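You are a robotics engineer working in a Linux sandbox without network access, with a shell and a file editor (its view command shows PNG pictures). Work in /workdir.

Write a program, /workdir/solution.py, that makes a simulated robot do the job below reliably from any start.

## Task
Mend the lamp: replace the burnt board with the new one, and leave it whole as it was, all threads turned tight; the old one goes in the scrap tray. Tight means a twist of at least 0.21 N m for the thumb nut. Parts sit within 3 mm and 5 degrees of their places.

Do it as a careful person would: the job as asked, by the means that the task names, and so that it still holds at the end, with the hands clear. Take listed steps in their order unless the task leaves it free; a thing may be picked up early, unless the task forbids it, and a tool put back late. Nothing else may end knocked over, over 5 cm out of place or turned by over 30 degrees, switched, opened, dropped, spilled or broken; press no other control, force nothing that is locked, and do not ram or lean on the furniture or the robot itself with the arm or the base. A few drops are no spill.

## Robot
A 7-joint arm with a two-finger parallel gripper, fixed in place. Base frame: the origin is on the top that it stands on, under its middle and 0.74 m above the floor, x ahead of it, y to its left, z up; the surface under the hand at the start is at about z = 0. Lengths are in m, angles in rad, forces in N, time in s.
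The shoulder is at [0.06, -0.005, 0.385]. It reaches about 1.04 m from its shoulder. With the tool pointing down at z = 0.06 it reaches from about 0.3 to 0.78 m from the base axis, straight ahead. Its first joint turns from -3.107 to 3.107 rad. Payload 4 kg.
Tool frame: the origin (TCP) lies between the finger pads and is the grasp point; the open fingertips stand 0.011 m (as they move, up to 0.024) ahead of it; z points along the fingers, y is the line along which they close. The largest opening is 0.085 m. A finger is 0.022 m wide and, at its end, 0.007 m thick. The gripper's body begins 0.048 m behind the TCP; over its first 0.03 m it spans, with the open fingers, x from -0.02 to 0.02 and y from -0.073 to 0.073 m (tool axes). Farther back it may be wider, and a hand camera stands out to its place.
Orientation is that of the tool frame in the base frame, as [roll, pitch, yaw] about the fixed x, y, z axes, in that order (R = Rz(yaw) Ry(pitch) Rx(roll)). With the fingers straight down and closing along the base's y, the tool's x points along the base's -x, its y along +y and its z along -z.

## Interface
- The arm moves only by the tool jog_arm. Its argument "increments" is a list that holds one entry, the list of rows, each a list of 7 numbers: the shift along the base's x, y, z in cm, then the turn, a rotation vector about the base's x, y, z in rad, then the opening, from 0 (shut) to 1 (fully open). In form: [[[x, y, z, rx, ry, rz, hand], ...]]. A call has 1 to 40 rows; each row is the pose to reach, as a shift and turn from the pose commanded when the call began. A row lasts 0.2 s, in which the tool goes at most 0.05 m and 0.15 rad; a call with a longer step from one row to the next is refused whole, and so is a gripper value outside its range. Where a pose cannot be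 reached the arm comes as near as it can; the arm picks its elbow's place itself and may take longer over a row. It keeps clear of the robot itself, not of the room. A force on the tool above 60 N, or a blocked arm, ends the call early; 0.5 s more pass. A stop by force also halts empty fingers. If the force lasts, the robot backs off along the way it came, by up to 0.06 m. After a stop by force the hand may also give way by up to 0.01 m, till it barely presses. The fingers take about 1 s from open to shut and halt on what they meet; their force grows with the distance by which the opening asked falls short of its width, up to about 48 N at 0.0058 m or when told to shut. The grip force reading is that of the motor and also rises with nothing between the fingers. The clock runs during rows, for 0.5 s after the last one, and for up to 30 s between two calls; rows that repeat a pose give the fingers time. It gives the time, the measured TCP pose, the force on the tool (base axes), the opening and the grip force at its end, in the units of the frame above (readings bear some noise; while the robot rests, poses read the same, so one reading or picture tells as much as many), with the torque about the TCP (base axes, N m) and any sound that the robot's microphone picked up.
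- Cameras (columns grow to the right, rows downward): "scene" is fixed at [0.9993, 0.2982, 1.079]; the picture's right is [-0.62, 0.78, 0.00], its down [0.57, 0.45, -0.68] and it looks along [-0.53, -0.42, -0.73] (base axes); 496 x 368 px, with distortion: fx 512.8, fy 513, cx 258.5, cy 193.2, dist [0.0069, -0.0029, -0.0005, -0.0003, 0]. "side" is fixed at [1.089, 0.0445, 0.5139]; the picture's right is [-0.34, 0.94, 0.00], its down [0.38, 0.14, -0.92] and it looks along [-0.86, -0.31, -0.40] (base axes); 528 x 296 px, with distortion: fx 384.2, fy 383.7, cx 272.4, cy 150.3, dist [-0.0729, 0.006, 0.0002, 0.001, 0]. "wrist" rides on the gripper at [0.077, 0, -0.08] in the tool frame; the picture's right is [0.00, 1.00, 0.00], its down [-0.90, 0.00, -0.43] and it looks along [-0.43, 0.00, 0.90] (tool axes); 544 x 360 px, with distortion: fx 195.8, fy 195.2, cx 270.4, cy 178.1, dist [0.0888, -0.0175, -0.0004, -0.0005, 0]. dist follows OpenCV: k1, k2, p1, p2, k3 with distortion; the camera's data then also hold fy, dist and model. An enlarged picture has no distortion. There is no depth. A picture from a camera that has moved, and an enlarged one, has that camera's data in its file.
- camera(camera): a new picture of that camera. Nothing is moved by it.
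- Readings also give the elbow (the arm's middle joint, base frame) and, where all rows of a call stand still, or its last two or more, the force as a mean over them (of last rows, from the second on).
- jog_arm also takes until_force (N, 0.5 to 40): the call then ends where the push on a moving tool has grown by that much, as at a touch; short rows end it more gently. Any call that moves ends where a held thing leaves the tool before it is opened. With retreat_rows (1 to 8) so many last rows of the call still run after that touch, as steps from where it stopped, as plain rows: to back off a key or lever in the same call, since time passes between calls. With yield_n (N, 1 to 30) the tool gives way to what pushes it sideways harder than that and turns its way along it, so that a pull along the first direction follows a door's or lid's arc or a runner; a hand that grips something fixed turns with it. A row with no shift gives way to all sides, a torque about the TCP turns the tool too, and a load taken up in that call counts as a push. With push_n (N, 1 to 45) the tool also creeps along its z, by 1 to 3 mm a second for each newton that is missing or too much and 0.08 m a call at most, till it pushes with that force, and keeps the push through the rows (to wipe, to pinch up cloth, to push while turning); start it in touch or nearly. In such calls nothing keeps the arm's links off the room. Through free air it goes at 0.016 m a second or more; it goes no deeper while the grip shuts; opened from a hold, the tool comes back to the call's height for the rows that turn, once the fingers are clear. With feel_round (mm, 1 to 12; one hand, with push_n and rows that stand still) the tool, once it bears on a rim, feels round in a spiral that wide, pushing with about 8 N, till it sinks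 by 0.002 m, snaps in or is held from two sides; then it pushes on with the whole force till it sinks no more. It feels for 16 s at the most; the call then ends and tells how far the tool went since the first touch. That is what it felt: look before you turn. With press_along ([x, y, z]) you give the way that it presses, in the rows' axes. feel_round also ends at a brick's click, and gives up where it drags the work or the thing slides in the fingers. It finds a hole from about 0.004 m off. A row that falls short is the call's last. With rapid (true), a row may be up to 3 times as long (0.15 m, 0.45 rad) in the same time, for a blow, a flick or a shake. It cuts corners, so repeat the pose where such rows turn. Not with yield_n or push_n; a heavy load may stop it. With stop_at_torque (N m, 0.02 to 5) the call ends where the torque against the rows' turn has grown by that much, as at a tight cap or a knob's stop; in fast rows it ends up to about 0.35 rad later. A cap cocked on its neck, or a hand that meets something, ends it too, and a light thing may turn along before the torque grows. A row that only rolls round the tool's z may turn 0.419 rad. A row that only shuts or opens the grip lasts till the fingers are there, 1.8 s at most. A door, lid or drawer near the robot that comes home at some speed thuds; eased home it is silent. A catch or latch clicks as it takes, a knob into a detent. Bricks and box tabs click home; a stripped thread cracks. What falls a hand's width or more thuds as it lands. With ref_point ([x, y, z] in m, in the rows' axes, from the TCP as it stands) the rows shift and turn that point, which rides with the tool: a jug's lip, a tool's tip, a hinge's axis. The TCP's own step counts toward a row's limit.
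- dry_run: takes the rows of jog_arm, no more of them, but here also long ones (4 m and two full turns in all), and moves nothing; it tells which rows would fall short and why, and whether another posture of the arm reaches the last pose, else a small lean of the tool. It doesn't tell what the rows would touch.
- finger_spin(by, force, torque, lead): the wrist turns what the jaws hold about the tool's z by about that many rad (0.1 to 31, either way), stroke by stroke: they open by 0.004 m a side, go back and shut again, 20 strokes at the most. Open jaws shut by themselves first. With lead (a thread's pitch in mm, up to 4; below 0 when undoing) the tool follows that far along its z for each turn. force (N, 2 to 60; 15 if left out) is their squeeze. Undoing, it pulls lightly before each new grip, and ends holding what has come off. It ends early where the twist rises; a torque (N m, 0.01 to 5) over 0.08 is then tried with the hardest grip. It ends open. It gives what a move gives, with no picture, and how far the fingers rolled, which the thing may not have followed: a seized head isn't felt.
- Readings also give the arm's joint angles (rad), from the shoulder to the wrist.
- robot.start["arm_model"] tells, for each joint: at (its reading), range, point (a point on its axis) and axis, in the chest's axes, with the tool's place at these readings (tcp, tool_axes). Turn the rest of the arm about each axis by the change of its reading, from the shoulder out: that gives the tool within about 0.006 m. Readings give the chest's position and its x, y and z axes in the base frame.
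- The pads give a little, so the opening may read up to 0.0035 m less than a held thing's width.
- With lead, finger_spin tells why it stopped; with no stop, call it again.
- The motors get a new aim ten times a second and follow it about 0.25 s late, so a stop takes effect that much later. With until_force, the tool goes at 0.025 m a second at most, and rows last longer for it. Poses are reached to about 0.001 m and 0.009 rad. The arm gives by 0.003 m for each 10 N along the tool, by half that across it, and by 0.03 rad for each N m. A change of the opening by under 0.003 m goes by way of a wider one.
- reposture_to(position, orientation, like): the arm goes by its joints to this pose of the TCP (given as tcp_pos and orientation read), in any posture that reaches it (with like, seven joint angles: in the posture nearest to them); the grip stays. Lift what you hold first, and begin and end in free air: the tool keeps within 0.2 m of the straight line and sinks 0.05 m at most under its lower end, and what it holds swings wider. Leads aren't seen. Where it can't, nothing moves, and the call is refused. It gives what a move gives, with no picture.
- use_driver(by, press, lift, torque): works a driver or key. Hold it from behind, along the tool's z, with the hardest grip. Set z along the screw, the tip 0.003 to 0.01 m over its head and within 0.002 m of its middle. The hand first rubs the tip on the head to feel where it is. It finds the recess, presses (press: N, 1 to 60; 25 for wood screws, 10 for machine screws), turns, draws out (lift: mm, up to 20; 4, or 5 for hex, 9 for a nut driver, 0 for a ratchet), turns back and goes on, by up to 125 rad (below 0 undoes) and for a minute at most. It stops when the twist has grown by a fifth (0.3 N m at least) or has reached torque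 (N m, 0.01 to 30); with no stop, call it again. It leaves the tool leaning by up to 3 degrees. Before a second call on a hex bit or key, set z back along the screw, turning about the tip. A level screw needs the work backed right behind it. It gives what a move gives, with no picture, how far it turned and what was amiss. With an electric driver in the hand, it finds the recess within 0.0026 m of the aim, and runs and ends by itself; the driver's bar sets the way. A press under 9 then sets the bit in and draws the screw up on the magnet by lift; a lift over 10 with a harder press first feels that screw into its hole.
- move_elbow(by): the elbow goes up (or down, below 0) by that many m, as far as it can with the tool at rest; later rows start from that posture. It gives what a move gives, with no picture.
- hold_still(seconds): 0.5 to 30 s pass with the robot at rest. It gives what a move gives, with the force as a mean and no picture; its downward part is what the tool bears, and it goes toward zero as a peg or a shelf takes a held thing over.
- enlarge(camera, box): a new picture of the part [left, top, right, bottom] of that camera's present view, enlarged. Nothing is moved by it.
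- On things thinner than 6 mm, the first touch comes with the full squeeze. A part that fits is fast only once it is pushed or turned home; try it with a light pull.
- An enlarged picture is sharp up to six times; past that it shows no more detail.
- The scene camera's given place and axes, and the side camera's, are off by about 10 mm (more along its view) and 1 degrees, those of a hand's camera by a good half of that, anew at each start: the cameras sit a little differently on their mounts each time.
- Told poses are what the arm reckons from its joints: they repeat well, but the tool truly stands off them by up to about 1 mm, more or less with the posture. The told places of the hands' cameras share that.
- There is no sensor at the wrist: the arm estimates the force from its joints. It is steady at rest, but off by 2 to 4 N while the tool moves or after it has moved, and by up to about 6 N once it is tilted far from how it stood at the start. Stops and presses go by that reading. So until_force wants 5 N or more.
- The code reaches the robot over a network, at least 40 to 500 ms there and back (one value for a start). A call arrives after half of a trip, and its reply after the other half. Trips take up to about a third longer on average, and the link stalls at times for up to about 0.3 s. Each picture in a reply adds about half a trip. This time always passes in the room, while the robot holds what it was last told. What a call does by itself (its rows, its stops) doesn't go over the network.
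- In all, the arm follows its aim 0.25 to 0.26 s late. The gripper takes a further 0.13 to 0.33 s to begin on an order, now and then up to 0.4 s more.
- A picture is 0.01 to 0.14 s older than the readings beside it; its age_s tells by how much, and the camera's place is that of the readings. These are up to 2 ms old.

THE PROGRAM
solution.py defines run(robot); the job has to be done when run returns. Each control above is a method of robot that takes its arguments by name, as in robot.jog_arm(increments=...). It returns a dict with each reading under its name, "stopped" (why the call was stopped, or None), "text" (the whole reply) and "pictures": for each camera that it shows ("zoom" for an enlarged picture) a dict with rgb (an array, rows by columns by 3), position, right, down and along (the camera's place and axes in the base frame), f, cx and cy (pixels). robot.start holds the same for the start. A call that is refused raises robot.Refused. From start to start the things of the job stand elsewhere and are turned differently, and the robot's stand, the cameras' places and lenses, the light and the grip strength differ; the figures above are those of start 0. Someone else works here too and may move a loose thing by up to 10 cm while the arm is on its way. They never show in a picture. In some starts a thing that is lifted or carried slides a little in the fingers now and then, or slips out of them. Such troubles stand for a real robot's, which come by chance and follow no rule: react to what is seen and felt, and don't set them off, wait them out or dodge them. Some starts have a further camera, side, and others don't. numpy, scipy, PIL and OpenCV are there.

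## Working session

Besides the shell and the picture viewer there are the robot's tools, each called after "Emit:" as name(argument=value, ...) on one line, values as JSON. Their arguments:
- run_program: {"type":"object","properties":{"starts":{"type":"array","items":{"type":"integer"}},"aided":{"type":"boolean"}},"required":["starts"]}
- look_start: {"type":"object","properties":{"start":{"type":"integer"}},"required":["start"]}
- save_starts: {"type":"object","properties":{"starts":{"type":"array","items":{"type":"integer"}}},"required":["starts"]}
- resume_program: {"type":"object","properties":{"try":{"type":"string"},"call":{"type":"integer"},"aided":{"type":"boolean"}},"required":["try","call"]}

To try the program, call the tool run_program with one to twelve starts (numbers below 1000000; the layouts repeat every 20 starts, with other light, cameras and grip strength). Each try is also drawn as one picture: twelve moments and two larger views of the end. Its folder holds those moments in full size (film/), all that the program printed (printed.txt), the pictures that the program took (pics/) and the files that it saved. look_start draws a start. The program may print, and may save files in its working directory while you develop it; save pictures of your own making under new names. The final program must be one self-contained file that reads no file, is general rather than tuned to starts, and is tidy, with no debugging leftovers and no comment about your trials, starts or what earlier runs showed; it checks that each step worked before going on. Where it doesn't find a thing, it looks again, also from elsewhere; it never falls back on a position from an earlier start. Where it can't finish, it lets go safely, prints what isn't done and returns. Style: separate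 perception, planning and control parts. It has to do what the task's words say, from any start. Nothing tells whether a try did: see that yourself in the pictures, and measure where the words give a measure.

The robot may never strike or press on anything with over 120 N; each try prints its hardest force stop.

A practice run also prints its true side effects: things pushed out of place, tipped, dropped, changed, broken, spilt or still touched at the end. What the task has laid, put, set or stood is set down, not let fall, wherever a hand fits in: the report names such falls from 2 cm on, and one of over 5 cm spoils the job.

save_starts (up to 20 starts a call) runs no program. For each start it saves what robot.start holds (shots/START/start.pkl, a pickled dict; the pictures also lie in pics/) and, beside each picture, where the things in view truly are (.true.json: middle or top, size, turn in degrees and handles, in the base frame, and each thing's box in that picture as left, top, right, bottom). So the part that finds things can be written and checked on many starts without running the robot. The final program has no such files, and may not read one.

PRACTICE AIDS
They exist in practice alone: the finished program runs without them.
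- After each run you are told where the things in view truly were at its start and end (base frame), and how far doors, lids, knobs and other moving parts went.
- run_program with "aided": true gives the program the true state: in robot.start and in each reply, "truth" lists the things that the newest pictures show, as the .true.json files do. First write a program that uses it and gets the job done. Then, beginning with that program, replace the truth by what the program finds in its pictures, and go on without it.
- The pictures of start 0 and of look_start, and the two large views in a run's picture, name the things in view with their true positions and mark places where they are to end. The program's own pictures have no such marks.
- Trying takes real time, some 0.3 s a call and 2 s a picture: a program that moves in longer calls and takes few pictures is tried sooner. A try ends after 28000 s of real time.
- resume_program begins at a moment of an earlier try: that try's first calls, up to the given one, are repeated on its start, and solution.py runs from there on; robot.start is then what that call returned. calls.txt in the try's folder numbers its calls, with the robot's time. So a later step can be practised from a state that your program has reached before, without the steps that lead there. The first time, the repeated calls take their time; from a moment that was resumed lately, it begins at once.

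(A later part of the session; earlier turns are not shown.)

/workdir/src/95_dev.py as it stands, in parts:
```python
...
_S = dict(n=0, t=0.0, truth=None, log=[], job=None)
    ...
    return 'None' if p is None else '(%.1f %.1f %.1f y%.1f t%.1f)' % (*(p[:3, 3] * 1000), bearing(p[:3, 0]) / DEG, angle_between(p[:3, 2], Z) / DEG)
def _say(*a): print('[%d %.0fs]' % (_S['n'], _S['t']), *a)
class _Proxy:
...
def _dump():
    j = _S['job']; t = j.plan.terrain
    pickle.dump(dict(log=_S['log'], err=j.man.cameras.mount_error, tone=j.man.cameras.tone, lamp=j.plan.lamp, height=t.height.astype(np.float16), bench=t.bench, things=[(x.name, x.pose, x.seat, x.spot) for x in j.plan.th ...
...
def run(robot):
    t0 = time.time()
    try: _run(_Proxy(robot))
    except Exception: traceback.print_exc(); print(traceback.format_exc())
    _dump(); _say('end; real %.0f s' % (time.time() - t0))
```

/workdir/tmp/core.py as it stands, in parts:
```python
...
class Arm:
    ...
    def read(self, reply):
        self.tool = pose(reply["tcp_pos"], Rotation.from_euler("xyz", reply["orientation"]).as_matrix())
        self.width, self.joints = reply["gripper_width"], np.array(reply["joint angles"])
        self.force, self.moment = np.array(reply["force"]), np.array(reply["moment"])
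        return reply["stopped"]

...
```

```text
[429 872s]     jog_arm {}  ["out of reach, approached as far as the arm can: row 11 (row 11: the arm would meet the robot's body; short by 0.02 m and 0.0 rad)"] z80.8 F [0.5, 0.7, -1.8] Mz 0.07 w 0.0585
[430 872s]    confirm NEW_BOARD (-8.1 259.8 9.8 y-33.5 t5.0) q0.61 err [-5.1  2.8  0.8] yaw -0.5 true tilt 0 from (-8.2 259.7 9.6 y-33.1 t5.4)
[431 874s]     jog_arm {}  ["out of reach, approached as far as the arm can: row 1 (row 1: the arm would meet the robot's body; short by 0.012 m and 0.0 rad)"] z81.1 F [-0.5, 0.7, -1.8] Mz 0.1 w 0.0585
[432 875s]     jog_arm {}  ["out of reach, approached as far as the arm can: row 1 (row 1: the arm would meet the robot's body; short by 0.012 m and 0.0 rad)"] z81.1 F [-0.5, 0.5, -2.2] Mz 0.1 w 0.0585
[433 876s]     jog_arm {}  ["out of reach, approached as far as the arm can: row 1 (row 1: the arm would meet the robot's body; short by 0.013 m and 0.0 rad)"] z81.1 F [-0.7, 0.2, -2.5] Mz 0.15 w 0.0585
Trying again: the arm does not reach its aim.
[433 876s] recover q [ 1.7  0.7 -0.3  2.4  1.2  0.3 -0.5]
[437 883s]     jog_arm {} stopped in row 1: the arm was blocked (arm near the robot's body); the commanded pose is n [] z130.4 F [-0.3, 0.9, -1.5] Mz -0.1 w 0.0845
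Stopped, because the new board could not be put where it belongs. Not done: fit the new board; fit the reflector; fit the window; fit the shield; screw the first thumb nut tight; screw the second thumb nut tight.
[437 883s] end; real 544 s

start 4: the program ran to its end; ended at 1561 s after 963 calls; force stops 0; side effects: none; picture: runs/014_start4/film.png
truly, at the start (base frame, m): board middle [0.911, -0.161, 0.009], turned 86.0 degrees; reflector middle [0.55, -0.187, 0.08], turned -180.0 degrees; lamp window middle [0.55, -0.187, 0.093], turned 180.0 degrees; amber shield middle [0.55, -0.187, 0.096], turned -180.0 degrees; thumb nut middle [0.635, -0.187, 0.113], turned 180.0 degrees; thumb nut middle [0.465, -0.187, 0.113], turned 180.0 degrees; burnt board middle [0.55, -0.187, 0.064], turned -180.0 degrees; scrap top [0.17, -0.24, 0.004], turned 180.0 degrees; lid middle [0.27, -0.05, 0.164], turned 173.0 degrees; full ink bottle middle [0.27, -0.05, 0.084], turned 173.0 degrees
truly, at the end (base frame, m): board middle [0.55, -0.186, 0.064], turned 180.0 degrees; reflector middle [0.549, -0.187, 0.08], turned 180.0 degrees; lamp window middle [0.55, -0.187, 0.093], turned 180.0 degrees; amber shield middle [0.55, -0.186, 0.096], turned 180.0 degrees; thumb nut middle [0.635, -0.187, 0.113], turned 66.0 degrees; thumb nut middle [0.465, -0.187, 0.114], turned -149.0 degrees; burnt board middle [0.173, -0.241, 0.013], turned -179.0 degrees; scrap top [0.17, -0.24, 0.004], turned -180.0 degrees; lid middle [0.27, -0.05, 0.164], turned 173.0 degrees; full ink bottle middle [0.27, -0.05, 0.084], turned 173.0 degrees; leaflet middle [0.609, -0.491, 0.133], turned -179.0 degrees; scrap tray middle [0.17, -0.24, 0.015], turned -180.0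 degrees
ose is now the measu [] z132.6 F [2.2, -0.5, -1.5] Mz -0.18 w 0.0272
[870 1436s]     jog_arm {'stop_at_torque': 0.315} stopped in row 20: the torque grew by the amount asked; the commanded pose is now the meas [] z132.5 F [1.7, 3.0, -1.4] Mz 0.03 w 0.0269
[877 1444s]    confirm NUT (466.1 -188.0 115.8 y-89.6 t0.2) q1.00 err [ 1.1 -1.   0.8] yaw -36.6 true tilt 0 from (465.9 -188.1 115.8 y-89.6 t0.1)
[880 1446s]    confirm NUT (465.7 -187.9 115.8 y-89.6 t0.3) q1.00 err [ 0.7 -0.9  0.8] yaw -36.6 true tilt 0 from (466.1 -188.0 115.8 y-89.6 t0.2)
[880 1446s] tighten second thumb nut q [-0.7  0.6 -0.3  1.8  0.3  0.8  0.2]
[885 1452s]    confirm NUT (465.8 -188.0 115.7 y-89.6 t0.6) q0.96 err [ 0.8 -1.   0.7] yaw -36.6 true tilt 0 from (465.7 -187.9 115.8 y-89.6 t0.3)
[899 1473s]     jog_arm {'stop_at_torque': 0.2} stopped in row 15: the torque grew by the amount asked; the commanded pose is now the meas [] z132.0 F [0.7, 4.3, -1.1] Mz -0.26 w 0.0272
[906 1482s]     jog_arm {'stop_at_torque': 0.315} stopped in row 3: the torque grew by the amount asked; the commanded pose is now the measu [] z131.7 F [1.3, 1.8, -0.3] Mz -0.17 w 0.0269
[913 1490s]    confirm NUT (465.8 -188.0 115.3 y-89.6 t0.7) q1.00 err [ 0.8 -1.   1.3] yaw -16.6 true tilt 0 from (465.8 -188.0 115.2 y-89.6 t0.6)
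[916 1491s]    confirm NUT (466.0 -187.9 115.5 y-89.6 t0.7) q1.00 err [ 1.  -0.9  1.5] yaw -16.6 true tilt 0 from (465.8 -188.0 115.3 y-89.6 t0.7)
[916 1491s] tighten second thumb nut q [-0.8  0.6 -0.6  1.8  0.5  0.9  0. ]
[921 1497s]    confirm NUT (465.9 -188.2 115.4 y-89.6 t0.8) q0.93 err [ 0.9 -1.2  1.4] yaw -16.6 true tilt 0 from (466.0 -187.9 115.5 y-89.6 t0.7)
[935 1514s]     jog_arm {'stop_at_torque': 0.2} stopped in row 2: the torque grew by the amount asked; the commanded pose is now the measu [] z131.9 F [4.3, 2.9, -1.5] Mz -0.25 w 0.0275
[948 1540s]     jog_arm {'stop_at_torque': 0.2} stopped in row 2: the torque grew by the amount asked; the commanded pose is now the measu [] z131.3 F [3.4, 0.6, -1.5] Mz -0.2 w 0.0279
[955 1551s]     jog_arm {'stop_at_torque': 0.315} stopped in row 10: the torque grew by the amount asked; the commanded pose is now the meas [] z132.6 F [3.2, 4.1, 2.3] Mz -0.12 w 0.0272
[962 1559s]    confirm NUT (465.9 -187.8 115.3 y-89.6 t0.8) q1.00 err [ 0.9 -0.8  1.3] yaw 59.4 true tilt 0 from (465.9 -188.2 115.2 y-89.6 t0.8)
Stopped, because the second thumb nut does not come tight. Not done: screw the second thumb nut tight.
[963 1561s] end; real 1056 s

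start 5: the program ran to its end; ended at 1720 s after 709 calls; force stops 0; side effects: none; picture: runs/014_start5/film.png
truly, at the start (base frame, m): board middle [0.727, 0.512, 0.009], turned 168.0 degrees; reflector middle [0.521, 0.257, 0.08], turned -135.0 degrees; lamp window middle [0.521, 0.257, 0.093], turned -135.0 degrees; amber shield middle [0.521, 0.257, 0.096], turned -135.0 degrees; thumb nut middle [0.581, 0.317, 0.113], turned -135.0 degrees; thumb nut middle [0.461, 0.197, 0.113], turned -135.0 degrees; burnt board middle [0.521, 0.257, 0.064], turned -135.0 degrees; scrap top [0.29, -0.05, 0.004], turned -135.0 degrees; lid middle [0.226, 0.156, 0.164], turned -142.0 degrees; full ink bottle middle [0.226, 0.156, 0.084], turned -142.0 degrees; scrap tray middle [0.29, -0.05, 0.015], turned -135.0 degrees; leaflet middle [0.777, 0.126, 0.133], turned -150.0 degrees
truly, at the end (base frame, m): board middle [0.727, 0.512, 0.009], turned 168.0 degrees; reflector middle [0.416, 0.449, 0.007], turned -135.0 degrees; lamp window middle [0.382, 0.119, 0.006], turned 135.0 degrees; amber shield middle [0.448, 0.353, 0.007], turned -135.0 degrees; thumb nut middle [0.585, 0.426, 0.01], turned -104.0 degrees; thumb nut middle [0.309, 0.259, 0.01], turned -22.0 degrees; burnt board middle [0.294, -0.046, 0.013], turned -135.0 degrees; scrap top [0.29, -0.049, 0.004], turned -135.0 degrees; leaflet middle [0.777, 0.126, 0.133], turned -150.0 degrees
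.5  0.8  0.7  1.2 -0.7  0.8 -0.1]
[626 1469s]    recognise BURNT_BOARD (725.1 512.4 9.0 y-12.6 t180.0) q0.89 err [431.1 558.4  -4. ] yaw -57.6 true tilt 0 
[630 1479s]    confirm BURNT_BOARD (725.2 515.1 9.0 y-12.3 t180.0) q0.00 err [431.2 561.1  -4. ] yaw -57.3 true tilt 0 from (725.1 512.4 9.0 y-12.6 t180.0)
[630 1479s] hunt burnt board q [ 0.8  1.3  0.6  0.6 -0.7  0.9 -0.6]
[639 1494s]    recognise BURNT_BOARD (907.5 209.0 57.6 y163.8 t164.1) q0.55 err [613.5 255.   44.6] yaw -61.2 true tilt 0 
[654 1537s]    recognise BURNT_BOARD (443.3 277.1 68.9 y53.5 t160.5) q0.63 err [149.3 323.1  55.9] yaw 8.5 true tilt 0 
[658 1563s]    confirm BURNT_BOARD (444.6 276.9 68.8 y52.5 t160.9) q0.00 err [150.6 322.9  55.8] yaw 7.5 true tilt 0 from (443.3 277.1 68.9 y53.5 t160.5)
[658 1563s] hunt burnt board q [ 0.9  0.7  0.4  1.7 -0.4  0.8  0.6]
[667 1580s]    recognise BURNT_BOARD (696.1 565.9 9.0 y76.1 t180.0) q0.59 err [402.1 611.9  -4. ] yaw 31.1 true tilt 0 
Trying again: the burnt board cannot be made out.
[667 1580s] recover q [ 0.7  0.6  0.2  1.7 -0.1  0.9  1.4]
[672 1608s]    confirm BURNT_BOARD (693.3 566.7 9.0 y74.0 t180.0) q0.00 err [399.3 612.7  -4. ] yaw 29.0 true tilt 0 from (696.1 565.9 9.0 y76.1 t180.0)
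[672 1608s] hunt burnt board q [ 0.8  1.3  0.3  0.5 -0.3  0.9  0.7]
[681 1626s]    recognise BURNT_BOARD (897.5 228.6 66.9 y157.9 t19.3) q0.78 err [603.5 274.6  53.9] yaw -67.1 true tilt 0 
[685 1656s]    confirm BURNT_BOARD (898.2 228.8 67.1 y157.8 t19.2) q0.00 err [604.2 274.8  54.1] yaw -67.2 true tilt 0 from (897.5 228.6 66.9 y157.9 t19.3)
[685 1656s] hunt burnt board q [ 0.6  0.7  0.6  1.3 -0.6  0.8 -0.2]
[694 1671s]    recognise BURNT_BOARD (725.6 512.7 9.0 y-12.7 t180.0) q0.88 err [431.6 558.7  -4. ] yaw -57.7 true tilt 0 
[698 1682s]    confirm BURNT_BOARD (725.5 515.0 9.0 y167.8 t180.0) q0.00 err [431.5 561.   -4. ] yaw -57.2 true tilt 0 from (725.6 512.7 9.0 y167.3 t180.0)
[698 1682s] hunt burnt board q [ 0.8  1.3  0.6  0.6 -0.7  0.9 -0.6]
[707 1696s]    recognise BURNT_BOARD (957.0 169.8 8.9 y-14.1 t70.5) q0.57 err [663.  215.8  -4.1] yaw -59.1 true tilt 0 
Trying again: the burnt board cannot be made out.
[707 1696s] recover q [ 0.7  1.   0.2  0.9 -0.2  0.9  1.4]
Stopped, because the burnt board could not be put where it belongs. Not done: put the burnt board in the scrap tray; fit the new board; fit the reflector; fit the window; fit the shield; screw the first thumb nut tight; screw the second thumb nut tight.
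[709 1720s] end; real 1666 s

start 6: the program ran to its end; ended at 1296 s after 777 calls; force stops 0; side effects: none; picture: runs/014_start6/film.png
truly, at the start (base frame, m): board middle [0.303, 0.328, 0.009], turned -166.0 degrees; reflector middle [0.4, 0.137, 0.08], turned 0.0 degrees; lamp window middle [0.4, 0.137, 0.093], turned 0.0 degrees; amber shield middle [0.4, 0.137, 0.096], turned 0.0 degrees; thumb nut middle [0.315, 0.137, 0.113], turned 0.0 degrees; thumb nut middle [0.485, 0.137, 0.113], turned 0.0 degrees; burnt board middle [0.4, 0.137, 0.064], turned 0.0 degrees; scrap top [0.78, 0.19, 0.004], turned 0.0 degrees; lid middle [0.68, 0.0, 0.164], turned -7.0 degrees; leaflet middle [0.435, 0.506, 0.133], turned -1.0 degrees; full ink bottle middle [0.68, 0.0, 0.084], turned -7.0 degrees
truly, at the end (base frame, m): board middle [0.4, 0.137, 0.064], turned -180.0 degrees; reflector middle [0.4, 0.137, 0.08], turned 0.0 degrees; amber shield middle [0.401, 0.138, 0.096], turned 0.0 degrees; thumb nut middle [0.315, 0.137, 0.114], turned 74.0 degrees; thumb nut middle [0.485, 0.137, 0.113], turned -144.0 degrees; burnt board middle [0.782, 0.189, 0.013], turned 0.0 degrees; scrap top [0.78, 0.19, 0.004], turned 0.0 degrees; lid middle [0.68, 0.0, 0.164], turned -7.0 degrees; leaflet middle [0.435, 0.506, 0.133], turned -1.0 degrees; full ink bottle middle [0.68, 0.0, 0.084], turned -7.0 degrees
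3 y-120.0 t0.0)
[632 1034s]    -> grip x1.2 y0.2 z15.6 pitch -1.2 w0.0272
[632 1034s] insert (315.3 136.1 113.0 y-120.0 t0.0) q [ 0.6  0.9 -0.1  2.1  0.5  0.2 -0.7]
[636 1040s]    find_in_hand NUT (315.5 135.7 130.8 y-119.9 t0.1) q0.89 err [ 0.5 -0.3  0.8] yaw 11.1 true tilt 1 from (315.3 135.7 130.8 y-119.9 t0.1)
[636 1040s]    -> grip x1.3 y0.4 z15.6 pitch -1.2 w0.0272
[640 1045s]     jog_arm {'until_force': 6.0} stopped in row 5: the force on the tool changed by as much as was asked; the commanded pos [] z135.2 F [0.1, -0.1, 0.0] Mz 0.07 w 0.0272
[647 1054s]    confirm NUT (315.9 136.3 119.5 y-120.0 t0.3) q0.96 err [ 0.9 -0.7  0.5] yaw 11.0 true tilt 0 from (315.3 136.1 119.6 y-120.0 t0.0)
[647 1054s] tighten second thumb nut q [ 0.2  0.3 -0.4  2.3  0.2  0.6 -0.7]
[652 1060s]    confirm NUT (315.8 136.4 119.4 y-120.0 t0.7) q0.96 err [ 0.8 -0.6  0.4] yaw 11.0 true tilt 0 from (315.9 136.3 119.5 y-120.0 t0.3)
[699 1150s]     jog_arm {'stop_at_torque': 0.2} stopped in row 7: the torque grew by the amount asked; the commanded pose is now the measu [] z132.9 F [0.1, -1.1, 0.0] Mz 0.02 w 0.0276
[710 1171s]     jog_arm {'stop_at_torque': 0.2} stopped in row 6: the torque grew by the amount asked; the commanded pose is now the measu [] z132.1 F [0.3, 0.3, -0.2] Mz 0.14 w 0.0276
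[722 1193s]     jog_arm {'stop_at_torque': 0.2} stopped in row 3: the torque grew by the amount asked; the commanded pose is now the measu [] z132.6 F [1.2, 1.6, 0.6] Mz 0.06 w 0.0272
[736 1219s]     jog_arm {'stop_at_torque': 0.2} stopped in row 3: the torque grew by the amount asked; the commanded pose is now the measu [] z131.9 F [-0.8, -0.6, 0.8] Mz -0.01 w 0.0276
[750 1249s]     jog_arm {'stop_at_torque': 0.2} stopped in row 15: the torque grew by the amount asked; the commanded pose is now the meas [] z131.4 F [-2.8, 1.5, 0.4] Mz 0.2 w 0.0279
[762 1274s]     jog_arm {'stop_at_torque': 0.2} stopped in row 4: the torque grew by the amount asked; the commanded pose is now the measu [] z130.7 F [0.2, 0.7, 0.6] Mz -0.11 w 0.0276
[769 1285s]     jog_arm {'stop_at_torque': 0.315} stopped in row 7: the torque grew by the amount asked; the commanded pose is now the measu [] z130.6 F [-0.7, 2.8, 0.8] Mz 0.02 w 0.0276
[776 1294s]    confirm NUT (315.7 136.4 114.6 y-120.0 t0.9) q0.96 err [ 0.7 -0.6  0.6] yaw -14.0 true tilt 0 from (315.8 136.4 114.5 y-120.0 t0.7)
The second thumb nut is tight at 0.07 N m.
The lamp is mended and the burnt board is in the scrap tray.
[777 1296s] end; real 875 s

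start 7: the program ran to its end; ended at 180 s after 77 calls; force stops 0; side effects: none; picture: runs/014_start7/film.png
truly, at the start (base frame, m): board middle [0.861, -0.33, 0.009], turned -156.0 degrees; reflector middle [0.5, -0.187, 0.08], turned -180.0 degrees; lamp window middle [0.5, -0.187, 0.093], turned -180.0 degrees; amber shield middle [0.5, -0.187, 0.096], turned -180.0 degrees; thumb nut middle [0.585, -0.187, 0.113], turned -180.0 degrees; thumb nut middle [0.415, -0.187, 0.113], turned -180.0 degrees; burnt board middle [0.5, -0.187, 0.064], turned -180.0 degrees; scrap top [0.12, -0.24, 0.004], turned -180.0 degrees; leaflet middle [0.421, -0.533, 0.133], turned 170.0 degrees; scrap tray middle [0.12, -0.24, 0.015], turned -180.0 degrees; lid middle [0.22, -0.05, 0.164], turned 173.0 degrees
truly, at the end (base frame, m): board middle [0.861, -0.33, 0.009], turned -156.0 degrees; reflector middle [0.5, -0.187, 0.08], turned -180.0 degrees; lamp window middle [0.5, -0.187, 0.093], turned -180.0 degrees; amber shield middle [0.5, -0.187, 0.096], turned -180.0 degrees; thumb nut middle [0.585, -0.187, 0.113], turned -180.0 degrees; thumb nut middle [0.415, -0.187, 0.113], turned -180.0 degrees; scrap top [0.12, -0.24, 0.004], turned -180.0 degrees
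[0 0s] find_lamp q [-1.3  0.3  0.1  1.5 -0.   1.3 -1.8]
[13 26s]    -> ('(500.1 -186.0 0.0 y-0.1 t0.0)', 'err [0.1 1.  0. ] yaw -0.1 true tilt 0', array([-3.9, -6.2,  2.9]), array([-0.04,  0.52,  0.29]), array([-0.0534,  0.0109,  4.8831], dtype=float32))
[13 26s] find_the_rest q [ 0.   0.5  0.7  1.4 -0.3  1.4 -1.2]
[13 26s]    recognise NEW_BOARD (860.6 -329.0 9.0 y23.5 t0.0) q0.96 err [-0.4  1.  -0. ] yaw -0.5 true tilt 0 
[13 26s]    recognise TRAY (29.9 -241.5 15.0 y-177.3 t0.0) q0.34  
[13 26s] hunt scrap tray q [ 0.   0.5  0.7  1.4 -0.3  1.4 -1.2]
[31 74s]    recognise TRAY (151.5 -241.0 15.0 y0.1 t0.0) q0.33  
[43 99s]    recognise TRAY (149.0 -240.6 15.0 y0.2 t0.0) q0.37  
[53 122s]    recognise TRAY (183.1 -279.7 15.0 y-90.1 t0.0) q0.31  
[66 152s]    recognise TRAY (36.4 -239.4 15.0 y-179.4 t0.0) q0.40  
[76 176s]    recognise TRAY None q0.00  
Stopped, because the scrap tray is nowhere to be seen. Not done: find the new board and the scrap tray; take off the first thumb nut; take off the second thumb nut; take off the shield; take off the window; take off the reflector; put the burnt board in the scrap tray; fit the new board; fit the reflector; fit the window; fit the shield; screw the first thumb nut tight; screw the second thumb nut tight.
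[77 179s] end; real 145 s

start 8: the program ran to its end; ended at 1485 s after 652 calls; force stops 0; side effects: none; picture: runs/014_start8/film.png
truly, at the start (base frame, m): board middle [0.395, -0.038, 0.009], turned -40.0 degrees; reflector middle [0.469, 0.238, 0.08], turned 45.0 degrees; amber shield middle [0.469, 0.238, 0.096], turned 45.0 degrees; thumb nut middle [0.409, 0.178, 0.113], turned 45.0 degrees; thumb nut middle [0.529, 0.299, 0.113], turned 45.0 degrees; burnt board middle [0.469, 0.238, 0.064], turned 45.0 degrees; scrap top [0.7, 0.545, 0.004], turned 45.0 degrees; lid middle [0.764, 0.34, 0.164], turned 38.0 degrees
truly, at the end (base frame, m): board middle [0.395, -0.038, 0.009], turned -40.0 degrees; reflector middle [0.575, 0.048, 0.007], turned 45.0 degrees; lamp window middle [0.289, 0.229, 0.006], turned 45.0 degrees; amber shield middle [0.586, 0.185, 0.007], turned 45.0 degrees; thumb nut middle [0.435, 0.038, 0.01], turned 95.0 degrees; thumb nut middle [0.515, 0.408, 0.01], turned 76.0 degrees; burnt board middle [0.704, 0.547, 0.013], turned 45.0 degrees; scrap top [0.7, 0.545, 0.004], turned 45.0 degrees; lid middle [0.764, 0.34, 0.164], turned 38.0 degrees; full ink bottle middle [0.764, 0.34, 0.084], turned 38.0 degrees
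4   -4. ] yaw -85.0 true tilt 0 from (394.6 -36.5 9.0 y-40.0 t180.0)
[572 1275s] hunt burnt board q [ 0.3  0.7  0.5  2.2 -0.9  0.4  0.3]
[582 1291s]    recognise BURNT_BOARD (624.3 204.1 10.0 y44.6 t7.6) q0.62 err [ -79.7 -342.9   -3. ] yaw -0.4 true tilt 0 
[586 1318s]    confirm BURNT_BOARD (621.9 206.3 8.8 y43.8 t7.1) q0.00 err [ -82.1 -340.7   -4.2] yaw -1.2 true tilt 0 from (624.3 204.1 10.0 y44.6 t7.6)
[586 1318s] hunt burnt board q [ 0.5  1.   0.3  1.2 -0.4  0.9  0.7]
[595 1335s]    recognise BURNT_BOARD (394.5 -36.5 9.0 y140.0 t180.0) q0.95 err [-309.5 -583.5   -4. ] yaw -85.0 true tilt 0 
[599 1348s]    confirm BURNT_BOARD (396.4 -38.4 9.0 y-40.2 t180.0) q0.00 err [-307.6 -585.4   -4. ] yaw -85.2 true tilt 0 from (394.5 -36.5 9.0 y-40.0 t180.0)
[599 1348s] hunt burnt board q [ 0.3  0.7  0.5  2.2 -0.9  0.4  0.3]
[609 1364s]    recognise BURNT_BOARD (621.0 202.9 2.9 y42.9 t4.5) q0.64 err [ -83.  -344.1  -10.1] yaw -2.1 true tilt 0 
Trying again: the burnt board cannot be made out.
[609 1364s] recover q [ 0.1  0.4  0.2  2.1 -0.1  0.7  1.4]
[614 1393s]    confirm BURNT_BOARD (622.1 205.1 3.3 y44.2 t3.8) q0.00 err [ -81.9 -341.9   -9.7] yaw -0.8 true tilt 0 from (621.0 202.9 2.9 y42.9 t4.5)
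[614 1393s] hunt burnt board q [ 0.5  1.   0.3  1.3 -0.4  0.9  0.6]
[623 1410s]    recognise BURNT_BOARD (394.6 -36.6 9.0 y140.0 t180.0) q0.95 err [-309.4 -583.6   -4. ] yaw -85.0 true tilt 0 
[627 1423s]    confirm BURNT_BOARD (396.5 -38.5 9.0 y-40.2 t180.0) q0.00 err [-307.5 -585.5   -4. ] yaw -85.2 true tilt 0 from (394.6 -36.6 9.0 y-40.0 t180.0)
[627 1423s] hunt burnt board q [ 0.3  0.7  0.5  2.2 -0.9  0.4  0.3]
[637 1439s]    recognise BURNT_BOARD (556.9 129.0 54.9 y-138.8 t19.6) q0.67 err [-147.1 -418.    41.9] yaw -3.8 true tilt 0 
[641 1462s]    confirm BURNT_BOARD (557.1 129.0 54.8 y41.2 t19.6) q0.00 err [-146.9 -418.    41.8] yaw -3.8 true tilt 0 from (556.9 129.0 54.9 y41.2 t19.6)
[641 1462s] hunt burnt board q [ 0.4  0.8  0.3  1.6 -0.3  0.8  0.7]
[650 1479s]    recognise BURNT_BOARD (395.3 -36.6 9.0 y-39.9 t180.0) q0.90 err [-308.7 -583.6   -4. ] yaw -84.9 true tilt 0 
Trying again: the burnt board cannot be made out.
[650 1479s] recover q [ 0.4  0.7  0.2  1.5 -0.1  0.9  1.4]
Stopped, because the burnt board could not be put where it belongs. Not done: put the burnt board in the scrap tray; fit the new board; fit the reflector; fit the window; fit the shield; screw the first thumb nut tight; screw the second thumb nut tight.
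[652 1486s] end; real 1339 s

start 9: the program ran to its end; ended at 1944 s after 698 calls; force stops 0; side effects: none; picture: runs/014_start9/film.png
truly, at the start (base frame, m): board middle [0.762, -0.117, 0.009], turned -162.0 degrees; reflector middle [0.55, -0.187, 0.08], turned -180.0 degrees; amber shield middle [0.55, -0.187, 0.096], turned -180.0 degrees; thumb nut middle [0.635, -0.187, 0.113], turned -180.0 degrees; thumb nut middle [0.465, -0.187, 0.113], turned -180.0 degrees; burnt board middle [0.55, -0.187, 0.064], turned -180.0 degrees; scrap top [0.17, -0.24, 0.004], turned -180.0 degrees; lid middle [0.27, -0.05, 0.164], turned 173.0 degrees; full ink bottle middle [0.27, -0.05, 0.084], turned 173.0 degrees
truly, at the end (base frame, m): board middle [0.762, -0.117, 0.009], turned -162.0 degrees; reflector middle [0.594, 0.038, 0.007], turned 180.0 degrees; lamp window middle [0.416, -0.294, 0.006], turned -180.0 degrees; amber shield middle [0.535, -0.052, 0.007], turned -180.0 degrees; thumb nut middle [0.701, -0.054, 0.01], turned -132.0 degrees; thumb nut middle [0.387, -0.113, 0.01], turned -71.0 degrees; burnt board middle [0.17, -0.241, 0.013], turned -180.0 degrees; scrap top [0.17, -0.24, 0.004], turned -180.0 degrees; lid middle [0.27, -0.05, 0.164], turned 173.0 degrees; scrap tray middle [0.17, -0.24, 0.015], turned -180.0 degrees; full ink bottle middle [0.27, -0.05, 0.084], turned 173.0 degrees
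0) q0.70 err [592.4 126.1  -4. ] yaw 18.9 true tilt 0 
[607 1595s]    confirm BURNT_BOARD (761.3 -117.5 9.0 y18.9 t180.0) q0.00 err [591.3 123.5  -4. ] yaw 18.9 true tilt 0 from (762.4 -114.9 9.0 y18.9 t180.0)
[607 1595s] hunt burnt board q [-0.1  1.3  0.1  0.5 -0.1  1.3  0.5]
[616 1616s]    recognise BURNT_BOARD (806.4 -398.5 85.9 y-30.9 t166.9) q0.49 err [ 636.4 -157.5   72.9] yaw -30.9 true tilt 0 
[629 1664s]    recognise BURNT_BOARD (171.1 -239.3 9.0 y-179.4 t0.0) q0.72 err [ 1.1  1.7 -4. ] yaw 0.6 true tilt 0 
[633 1692s]    confirm BURNT_BOARD (168.6 -239.4 9.0 y0.2 t0.0) q0.38 err [-1.4  1.6 -4. ] yaw 0.2 true tilt 0 from (171.1 -239.3 9.0 y0.6 t0.0)
[633 1692s] hunt burnt board q [-1.1  0.6  0.1  2.5 -0.4  0.1  1.5]
[643 1715s]    recognise BURNT_BOARD (432.8 -112.4 82.8 y-176.9 t176.6) q0.66 err [262.8 128.6  69.8] yaw 3.1 true tilt 0 
Trying again: the burnt board cannot be made out.
[643 1715s] recover q [-0.9  0.2  0.3  2.4 -0.1  0.6  1.4]
[648 1747s]    confirm BURNT_BOARD (432.8 -112.4 82.8 y2.8 t176.5) q0.00 err [262.8 128.6  69.8] yaw 2.8 true tilt 0 from (432.8 -112.4 82.8 y3.1 t176.6)
[648 1747s] hunt burnt board q [-0.2  0.5  0.1  2.  -0.1  0.6  0.5]
[657 1766s]    recognise BURNT_BOARD (763.8 -120.0 9.0 y-166.4 t180.0) q0.60 err [593.8 121.   -4. ] yaw 13.6 true tilt 0 
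[660 1796s]    confirm BURNT_BOARD (762.0 -119.8 9.0 y15.4 t180.0) q0.00 err [592.  121.2  -4. ] yaw 15.4 true tilt 0 from (763.8 -120.0 9.0 y13.6 t180.0)
[660 1796s] hunt burnt board q [-0.1  1.3  0.2  0.5 -0.2  1.4  0.4]
[669 1817s]    recognise BURNT_BOARD (802.3 -433.5 35.8 y147.3 t18.3) q0.53 err [ 632.3 -192.5   22.8] yaw -32.7 true tilt 0 
[682 1868s]    recognise BURNT_BOARD (171.0 -239.1 9.0 y0.4 t0.0) q0.75 err [ 1.   1.9 -4. ] yaw 0.4 true tilt 0 
[686 1894s]    confirm BURNT_BOARD (168.0 -239.7 9.0 y0.1 t0.0) q0.29 err [-2.   1.3 -4. ] yaw 0.1 true tilt 0 from (171.0 -239.1 9.0 y0.4 t0.0)
[686 1894s] hunt burnt board q [-1.1  0.6  0.1  2.5 -0.4  0.1  1.5]
[696 1917s]    recognise BURNT_BOARD (434.9 -110.7 80.9 y2.3 t177.3) q0.61 err [264.9 130.3  67.9] yaw 2.3 true tilt 0 
Trying again: the burnt board cannot be made out.
[696 1917s] recover q [-0.9  0.2  0.3  2.4 -0.1  0.6  1.4]
Stopped, because the burnt board could not be put where it belongs. Not done: put the burnt board in the scrap tray; fit the new board; fit the reflector; fit the window; fit the shield; screw the first thumb nut tight; screw the second thumb nut tight.
[698 1944s] end; real 1840 s

start 13: the program ran to its end; ended at 159 s after 66 calls; force stops 0; side effects: none; picture: runs/014_start13/film.png
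truly, at the start (base frame, m): board middle [0.935, -0.201, 0.009], turned 124.0 degrees; reflector middle [0.55, -0.187, 0.08], turned -180.0 degrees; lamp window middle [0.55, -0.187, 0.093], turned -180.0 degrees; amber shield middle [0.55, -0.187, 0.096], turned -180.0 degrees; thumb nut middle [0.635, -0.187, 0.113], turned -180.0 degrees; thumb nut middle [0.465, -0.187, 0.113], turned -180.0 degrees; burnt board middle [0.55, -0.187, 0.064], turned -180.0 degrees; scrap top [0.17, -0.24, 0.004], turned -180.0 degrees; leaflet middle [0.437, -0.495, 0.133], turned 177.0 degrees; scrap tray middle [0.17, -0.24, 0.015], turned -180.0 degrees; lid middle [0.27, -0.05, 0.164], turned 173.0 degrees
truly, at the end (base frame, m): board middle [0.935, -0.201, 0.009], turned 124.0 degrees; reflector middle [0.55, -0.187, 0.08], turned -180.0 degrees; amber shield middle [0.55, -0.187, 0.096], turned -180.0 degrees; thumb nut middle [0.635, -0.187, 0.113], turned -180.0 degrees; thumb nut middle [0.465, -0.187, 0.113], turned -180.0 degrees; burnt board middle [0.55, -0.187, 0.064], turned -180.0 degrees; scrap top [0.17, -0.24, 0.004], turned -180.0 degrees
[0 0s] find_lamp q [-1.2  0.3  0.1  1.5 -0.   1.3 -1.9]
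[13 25s]    -> ('(550.4 -187.3 0.0 y-0.1 t0.0)', 'err [ 0.4 -0.3  0. ] yaw -0.1 true tilt 0', array([ 3.1, -4.8, -1. ]), array([-0.1 ,  0.01, -0.17]), array([-0.0727,  0.0187,  4.9562], dtype=float32))
[13 25s] find_the_rest q [-0.   0.6  0.6  1.2 -0.3  1.4 -1.3]
[13 25s]    recognise NEW_BOARD (936.0 -201.7 9.0 y-55.7 t0.0) q0.99 err [ 1.  -0.7 -0. ] yaw 0.3 true tilt 0 
[13 25s]    recognise TRAY (225.6 -281.8 15.0 y-91.5 t0.0) q0.34  
[13 25s] hunt scrap tray q [-0.   0.6  0.6  1.2 -0.3  1.4 -1.3]
[25 66s]    recognise TRAY (108.6 -240.6 15.0 y0.0 t0.0) q0.36  
[35 88s]    recognise TRAY (194.6 -242.1 15.0 y0.1 t0.0) q0.36  
[45 109s]    recognise TRAY (233.8 -281.2 15.0 y-90.2 t0.0) q0.35  
[55 134s]    recognise TRAY (209.2 -282.2 15.0 y-90.1 t0.0) q0.40  
[65 156s]    recognise TRAY None q0.00  
Stopped, because the scrap tray is nowhere to be seen. Not done: find the new board and the scrap tray; take off the first thumb nut; take off the second thumb nut; take off the shield; take off the window; take off the reflector; put the burnt board in the scrap tray; fit the new board; fit the reflector; fit the window; fit the shield; screw the first thumb nut tight; screw the second thumb nut tight.
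[66 159s] end; real 145 s

start 16: the program ran to its end; ended at 2775 s after 973 calls; force stops 0; side effects: none; picture: runs/014_start16/film.png
truly, at the start (base frame, m): board middle [0.029, 0.354, 0.009], turned -68.0 degrees; reflector middle [0.257, 0.451, 0.08], turned 45.0 degrees; lamp window middle [0.257, 0.451, 0.093], turned 45.0 degrees; amber shield middle [0.257, 0.451, 0.096], turned 45.0 degrees; thumb nut middle [0.196, 0.39, 0.113], turned 45.0 degrees; thumb nut middle [0.317, 0.511, 0.113], turned 45.0 degrees; burnt board middle [0.257, 0.451, 0.064], turned 45.0 degrees; scrap top [0.488, 0.757, 0.004], turned 45.0 degrees; leaflet middle [0.033, 0.689, 0.133], turned 55.0 degrees
truly, at the end (base frame, m): board middle [0.029, 0.354, 0.009], turned -68.0 degrees; reflector middle [0.426, 0.323, 0.007], turned 46.0 degrees; lamp window middle [0.215, 0.601, 0.006], turned 45.0 degrees; amber shield middle [0.341, 0.365, 0.007], turned 45.0 degrees; thumb nut middle [0.19, 0.287, 0.01], turned 151.0 degrees; thumb nut middle [0.426, 0.557, 0.01], turned 76.0 degrees; burnt board middle [0.493, 0.751, 0.013], turned 44.0 degrees; scrap top [0.488, 0.757, 0.004], turned 45.0 degrees; leaflet middle [0.033, 0.689, 0.133], turned 55.0 degrees
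q0.86 err [-465.3 -395.3   -4. ] yaw 67.6 true tilt 0 
Trying again: the burnt board cannot be made out.
[922 2621s] recover q [ 0.6  1.6 -2.   1.6 -1.6 -2.   3.1]
[924 2628s]     move_elbow {'by': 0.2900384039775619}  ['out of reach, approached as far as the arm can: row 1'] z269.7 F [-1.1, -0.4, -1.2] Mz 0.08 w 0.085
[927 2634s]    confirm BURNT_BOARD (28.3 354.5 9.0 y111.5 t180.0) q0.00 err [-464.7 -396.5   -4. ] yaw 67.5 true tilt 0 from (27.7 355.7 9.0 y111.6 t180.0)
[927 2634s] hunt burnt board q [ 0.9  1.5 -1.6  2.1 -1.6 -1.5  2.1]
[939 2662s]    recognise BURNT_BOARD (251.4 376.1 82.9 y-131.4 t30.6) q0.57 err [-241.6 -374.9   69.9] yaw 4.6 true tilt 0 
[940 2680s]     move_elbow {'by': 0.3237619343657403}  ['out of reach, approached as far as the arm can: row 1'] z220.4 F [-0.4, 0.9, 0.3] Mz -0.06 w 0.085
[943 2688s]    confirm BURNT_BOARD (253.0 377.0 82.1 y48.8 t30.5) q0.00 err [-240.  -374.    69.1] yaw 4.8 true tilt 0 from (251.4 376.1 82.9 y48.6 t30.6)
[943 2688s] hunt burnt board q [ 0.4  1.4 -1.7  1.9 -1.8 -1.6  1.7]
[953 2712s]     jog_arm {}  ['out of reach, approached as far as the arm can: row 16 (row 16: joint 6, 7 at its end (1 is at the shoulder); short by 0.002 m and 0.052 rad)'] z220.5 F [-1.4, -0.3, 0.2] Mz -0.11 w 0.085
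[954 2713s]     jog_arm {}  ['out of reach, approached as far as the arm can: row 1 (row 1: joint 6, 7 at its end (1 is at the shoulder); short by 0.002 m and 0.07 rad)'] z220.6 F [-1.3, -0.1, 0.0] Mz -0.07 w 0.085
[955 2713s]    recognise BURNT_BOARD (28.0 355.8 9.0 y111.7 t180.0) q0.96 err [-465.  -395.2   -4. ] yaw 67.7 true tilt 0 
[956 2719s]     move_elbow {'by': 0.3440813682082497}  ['out of reach, approached as far as the arm can: row 1'] z220.6 F [-1.4, -0.1, 0.1] Mz 0.02 w 0.085
[959 2724s]    confirm BURNT_BOARD (28.2 354.7 9.0 y111.4 t180.0) q0.00 err [-464.8 -396.3   -4. ] yaw 67.4 true tilt 0 from (28.0 355.8 9.0 y111.7 t180.0)
[959 2724s] hunt burnt board q [ 0.9  1.5 -1.6  2.1 -1.6 -1.6  2.1]
[971 2752s]    recognise BURNT_BOARD (275.2 357.4 54.5 y-130.4 t35.7) q0.60 err [-217.8 -393.6   41.5] yaw 5.6 true tilt 0 
Trying again: the burnt board cannot be made out.
[971 2752s] recover q [ 0.9  1.5 -2.   2.1 -1.8 -1.9  3.1]
Stopped, because the burnt board could not be put where it belongs. Not done: put the burnt board in the scrap tray; fit the new board; fit the reflector; fit the window; fit the shield; screw the first thumb nut tight; screw the second thumb nut tight.
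[973 2775s] end; real 2449 s
```

```bash
cd /workdir && python3 - <<'E'
import re
s=open('src/95_dev.py').read()
s=s.replace("def _say(*a): print('[%d %.0fs]' % (_S['n'], _S['t']), *a)","""_print = print
_LOG = []
def _say(*a): _LOG.append('[%d %.0fs] ' % (_S['n'], _S['t']) + ' '.join(map(str, a)))
def print(*a):
    _say('PRINT', *a); _S.setdefault('said', []).append(' '.join(map(str, a))[:110])""")
s=s.replace("except Exception: traceback.print_exc(); print(traceback.format_exc())","except Exception: _say(traceback.format_exc()); _print(traceback.format_exc()[-600:])")
s=s.replace("_dump(); _say('end; real %.0f s' % (time.time() - t0))","_dump(); _say('end; real %.0f s' % (time.time() - t0)); open('log.txt', 'w').write('\\n'.join(_LOG) + '\\n'); _print(len(_S.get('said', [])), 'lines; last:', ' | '.join(_S.get('said', [])[-3:]))")
open('src/95_dev.py','w').write(s)
E
for s in 0 2 3 4 5 6 8 9 16; do echo "== $s"; grep -n "Trying again" runs/014_start$s/printed.txt | awk -F'Trying again: ' '{print $2}' | sort | uniq -c | sort -rn | cut -c1-140; done
```

```text
== 0
      4 the arm fell short of its path.
      2 the thing slipped out of the fingers.
      1 the burnt board cannot be set down as it is held.
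      1 the arm does not reach its aim.
== 2
      6 the burnt board is out of reach.
      1 the burnt board cannot be made out.
== 3
      3 the arm does not reach its aim.
      2 the arm was stopped: stopped in row 3: the arm was blocked (arm near the robot's body); the commanded pose is now the measured one.
      1 the arm was stopped: stopped in row 6: the arm was blocked (arm near the robot's body); the commanded pose is now the measured one.
      1 the arm was stopped: stopped in row 2: the arm was blocked (arm near the robot's body); the commanded pose is now the measured one.
      1 the arm was stopped: stopped in row 1: the arm was blocked (arm near the robot's body); the commanded pose is now the measured one.
== 4
      2 the burnt board did not come down where it should.
== 5
      7 the burnt board cannot be made out.
== 6
      1 the new board is no longer where it was.
== 8
      7 the burnt board cannot be made out.
== 9
      7 the burnt board cannot be made out.
== 16
      7 the burnt board cannot be made out.
      1 the arm does not reach its aim.
```

```bash
cd /workdir && grep -n "BURNT" runs/014_start9/printed.txt | head -12 | cut -c1-170; grep -n "BURNT" runs/014_start2/printed.txt | head -8 | cut -c1-170;  grep -n "BURNT" runs/014_start5/printed.txt | head -8 | cut -c1-170; grep -n "BURNT" runs/014_start8/printed.txt | head -8 | cut -c1-170; grep -n "BURNT" runs/014_start16/printed.txt | head -8 | cut -c1-170
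```

```text
62:[310 608s]    confirm BURNT_BOARD (549.3 -187.2 64.0 y0.3 t0.0) q0.94 err [-0.7 -0.2  0. ] yaw 0.3 true tilt 0 from (549.6 -187.4 64.0 y0.3 t0.0)
64:[314 614s]    confirm BURNT_BOARD (549.2 -187.5 64.0 y0.2 t0.0) q0.96 err [-0.8 -0.5 -0. ] yaw 0.2 true tilt 0 from (549.3 -187.2 64.0 y0.3 t0.0)
65:[324 628s]    find_in_hand BURNT_BOARD (548.2 -187.4 77.7 y0.2 t0.0) q0.92 err [-1.8 -0.4 -0.3] yaw 0.2 true tilt 0 from (548.7 -187.4 78.0 y0.2 t0.1)
67:[327 636s]    find_in_hand BURNT_BOARD (170.0 -239.9 20.0 y0.8 t5.9) q0.60 err [-1.   0.1 -7. ] yaw -0.2 true tilt 0 from (169.7 -239.9 26.4 y0.6 t0.0)
70:[336 650s]    confirm BURNT_BOARD (170.2 -239.3 13.0 y0.2 t0.0) q0.37 err [ 0.2  1.7 -0. ] yaw 0.2 true tilt 0 from (169.4 -240.3 13.0 y0.3 t0.0)
72:[345 671s]    recognise BURNT_BOARD (434.4 -110.9 80.6 y-177.9 t177.4) q0.66 err [264.4 130.1  67.6] yaw 2.1 true tilt 0 
73:[349 702s]    confirm BURNT_BOARD (434.6 -111.4 80.5 y1.7 t177.3) q0.00 err [264.6 129.6  67.5] yaw 1.7 true tilt 0 from (434.4 -110.9 80.6 y2.1 t177.4)
75:[358 721s]    recognise BURNT_BOARD (763.0 -116.0 9.0 y17.7 t180.0) q0.84 err [593. 125.  -4.] yaw 17.7 true tilt 0 
76:[362 732s]    confirm BURNT_BOARD (761.1 -117.3 9.0 y18.8 t180.0) q0.00 err [591.1 123.7  -4. ] yaw 18.8 true tilt 0 from (763.0 -116.0 9.0 y17.7 t180.0)
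78:[371 752s]    recognise BURNT_BOARD (803.6 -432.8 36.9 y-31.0 t19.5) q0.61 err [ 633.6 -191.8   23.9] yaw -31.0 true tilt 0 
81:[378 792s]    confirm BURNT_BOARD (803.6 -433.2 37.0 y-32.2 t19.5) q0.00 err [ 633.6 -192.2   24. ] yaw -32.2 true tilt 0 from (803.6 -432.8 36.9 y-31.0 t19.5)
83:[387 813s]    recognise BURNT_BOARD (758.4 -118.1 9.0 y18.4 t180.0) q0.74 err [588.4 122.9  -4. ] yaw 18.4 true tilt 0 
62:[320 537s]    confirm BURNT_BOARD (398.5 136.6 64.0 y-0.1 t0.0) q1.00 err [-1.5 -0.4 -0. ] yaw -0.1 true tilt 0 from (399.5 136.8 64.0 y0.1 t0.0)
64:[324 542s]    confirm BURNT_BOARD (399.3 136.5 64.0 y0.1 t0.0) q1.00 err [-0.7 -0.5 -0. ] yaw 0.1 true tilt 0 from (398.5 136.6 64.0 y-0.1 t0.0)
65:[334 554s]    find_in_hand BURNT_BOARD (399.1 136.4 78.7 y0.0 t0.1) q0.90 err [-0.9  0.4  0.7] yaw 0.0 true tilt 0 from (399.2 136.6 78.2 y0.1 t0.0)
67:[337 561s]    find_in_hand BURNT_BOARD (779.2 188.7 25.2 y-0.4 t1.3) q0.69 err [-0.8 -0.3 -0.8] yaw -0.4 true tilt 0 from (779.3 188.7 27.2 y-0.4 t0.1)
70:[345 572s]    confirm BURNT_BOARD (779.6 188.3 13.0 y-1.0 t0.0) q0.43 err [-1.4 -1.7 -0. ] yaw -1.0 true tilt 0 from (779.5 189.3 13.0 y-0.3 t0.0)
72:[354 589s]    recognise BURNT_BOARD (480.1 238.3 86.6 y177.8 t20.2) q0.63 err [-300.9   48.3   73.6] yaw -2.2 true tilt 0 
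73:[357 620s]    confirm BURNT_BOARD (479.3 236.0 86.3 y-1.3 t21.6) q0.02 err [-301.7   46.    73.3] yaw -1.3 true tilt 0 from (480.1 238.3 86.6 y-2.2 t20.2)
75:[366 636s]    recognise BURNT_BOARD (759.7 193.8 41.4 y-4.6 t164.7) q0.55 err [-21.3   3.8  28.4] yaw -4.6 true tilt 0 
62:[318 550s]    confirm BURNT_BOARD (518.3 256.3 64.0 y44.9 t0.0) q0.86 err [-2.7 -0.7 -0. ] yaw -0.1 true tilt 0 from (519.6 256.9 64.0 y44.9 t0.0)
64:[322 555s]    confirm BURNT_BOARD (519.6 257.3 64.0 y44.7 t0.0) q0.63 err [-1.4  0.3 -0. ] yaw -0.3 true tilt 0 from (518.3 256.3 64.0 y44.9 t0.0)
65:[332 566s]    find_in_hand BURNT_BOARD (519.4 257.8 79.4 y44.9 t0.6) q0.83 err [-1.6  0.8  1.4] yaw -0.1 true tilt 0 from (519.6 257.5 78.0 y44.7 t0.1)
67:[335 574s]    find_in_hand BURNT_BOARD (284.5 -53.7 23.9 y45.0 t6.7) q0.51 err [-4.5 -3.7 -1.1] yaw -0.0 true tilt 1 from (288.4 -49.8 27.0 y45.0 t0.2)
70:[344 586s]    confirm BURNT_BOARD (290.4 -44.3 13.0 y44.7 t0.0) q0.55 err [-3.6  1.7 -0. ] yaw -0.3 true tilt 0 from (288.9 -49.6 13.0 y45.2 t0.0)
72:[353 604s]    recognise BURNT_BOARD (476.4 391.4 9.0 y-135.1 t180.0) q0.59 err [182.4 437.4  -4. ] yaw -0.1 true tilt 0 
73:[357 639s]    confirm BURNT_BOARD (471.7 392.5 9.0 y45.2 t180.0) q0.00 err [177.7 438.5  -4. ] yaw 0.2 true tilt 0 from (476.4 391.4 9.0 y44.9 t180.0)
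75:[366 656s]    recognise BURNT_BOARD (313.3 -29.6 33.3 y-131.5 t168.7) q0.44 err [19.3 16.4 20.3] yaw 3.5 true tilt 0 
62:[313 530s]    confirm BURNT_BOARD (469.0 238.7 64.0 y44.6 t0.0) q1.00 err [0.  0.7 0. ] yaw -0.4 true tilt 0 from (469.5 238.9 64.0 y44.6 t0.0)
64:[317 535s]    confirm BURNT_BOARD (469.1 238.1 64.0 y44.6 t0.0) q1.00 err [ 0.1  0.1 -0. ] yaw -0.4 true tilt 0 from (469.0 238.7 64.0 y44.6 t0.0)
65:[327 546s]    find_in_hand BURNT_BOARD (468.5 238.2 76.8 y44.3 t1.7) q0.97 err [ 0.5 -0.8 -0.2] yaw -0.7 true tilt 0 from (468.2 238.4 77.1 y44.6 t0.2)
67:[330 554s]    find_in_hand BURNT_BOARD (700.9 544.4 26.5 y44.4 t0.2) q0.73 err [-0.1  0.4  0.5] yaw -0.6 true tilt 2 from (700.9 544.2 26.4 y44.5 t0.2)
70:[337 564s]    confirm BURNT_BOARD (702.2 544.6 13.0 y45.8 t0.0) q0.24 err [-1.8 -2.4 -0. ] yaw 0.8 true tilt 0 from (700.5 544.7 13.0 y44.5 t0.0)
72:[346 580s]    recognise BURNT_BOARD (705.3 548.5 9.0 y-135.2 t0.0) q0.34 err [ 1.3  1.5 -4. ] yaw -0.2 true tilt 0 
73:[357 626s]    recognise BURNT_BOARD (704.7 547.7 9.0 y-135.2 t0.0) q0.35 err [ 0.7  0.7 -4. ] yaw -0.2 true tilt 0 
74:[366 670s]    recognise BURNT_BOARD (679.7 525.8 37.0 y44.8 t2.7) q0.39 err [-24.3 -21.2  24. ] yaw -0.2 true tilt 0 
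72:[340 689s]    confirm BURNT_BOARD (255.0 450.4 64.0 y44.7 t0.0) q0.95 err [-1.  -0.6 -0. ] yaw -0.3 true tilt 0 from (256.2 451.5 64.0 y44.8 t0.0)
74:[344 697s]    confirm BURNT_BOARD (255.5 450.6 64.0 y44.9 t0.0) q0.99 err [-0.5 -0.4 -0. ] yaw -0.1 true tilt 0 from (255.0 450.4 64.0 y44.7 t0.0)
75:[354 712s]    find_in_hand BURNT_BOARD (256.0 451.1 78.5 y44.9 t0.8) q1.00 err [-1.   0.1  0.5] yaw -0.1 true tilt 0 from (256.1 450.7 77.6 y44.8 t0.1)
77:[357 721s]    find_in_hand BURNT_BOARD (493.7 751.8 21.9 y44.4 t1.0) q0.54 err [-0.3 -0.2 -0.1] yaw 0.4 true tilt 1 from (493.7 751.7 28.4 y44.4 t0.2)
80:[366 737s]    confirm BURNT_BOARD (494.1 749.7 13.0 y44.2 t0.0) q0.30 err [ 1.1 -1.3 -0. ] yaw 0.2 true tilt 0 from (492.9 751.3 13.0 y44.6 t0.0)
84:[377 760s]    recognise BURNT_BOARD (493.9 751.0 9.0 y43.8 t0.0) q0.32 err [ 0.9 -0.  -4. ] yaw -0.2 true tilt 0 
88:[391 812s]    recognise BURNT_BOARD (493.0 750.6 11.9 y44.0 t1.3) q0.36 err [-0.  -0.4 -1.1] yaw 0.0 true tilt 0 
92:[403 864s]    recognise BURNT_BOARD (479.9 728.5 43.5 y44.8 t167.2) q0.47 err [-13.1 -22.5  30.5] yaw 0.8 true tilt 0 
```

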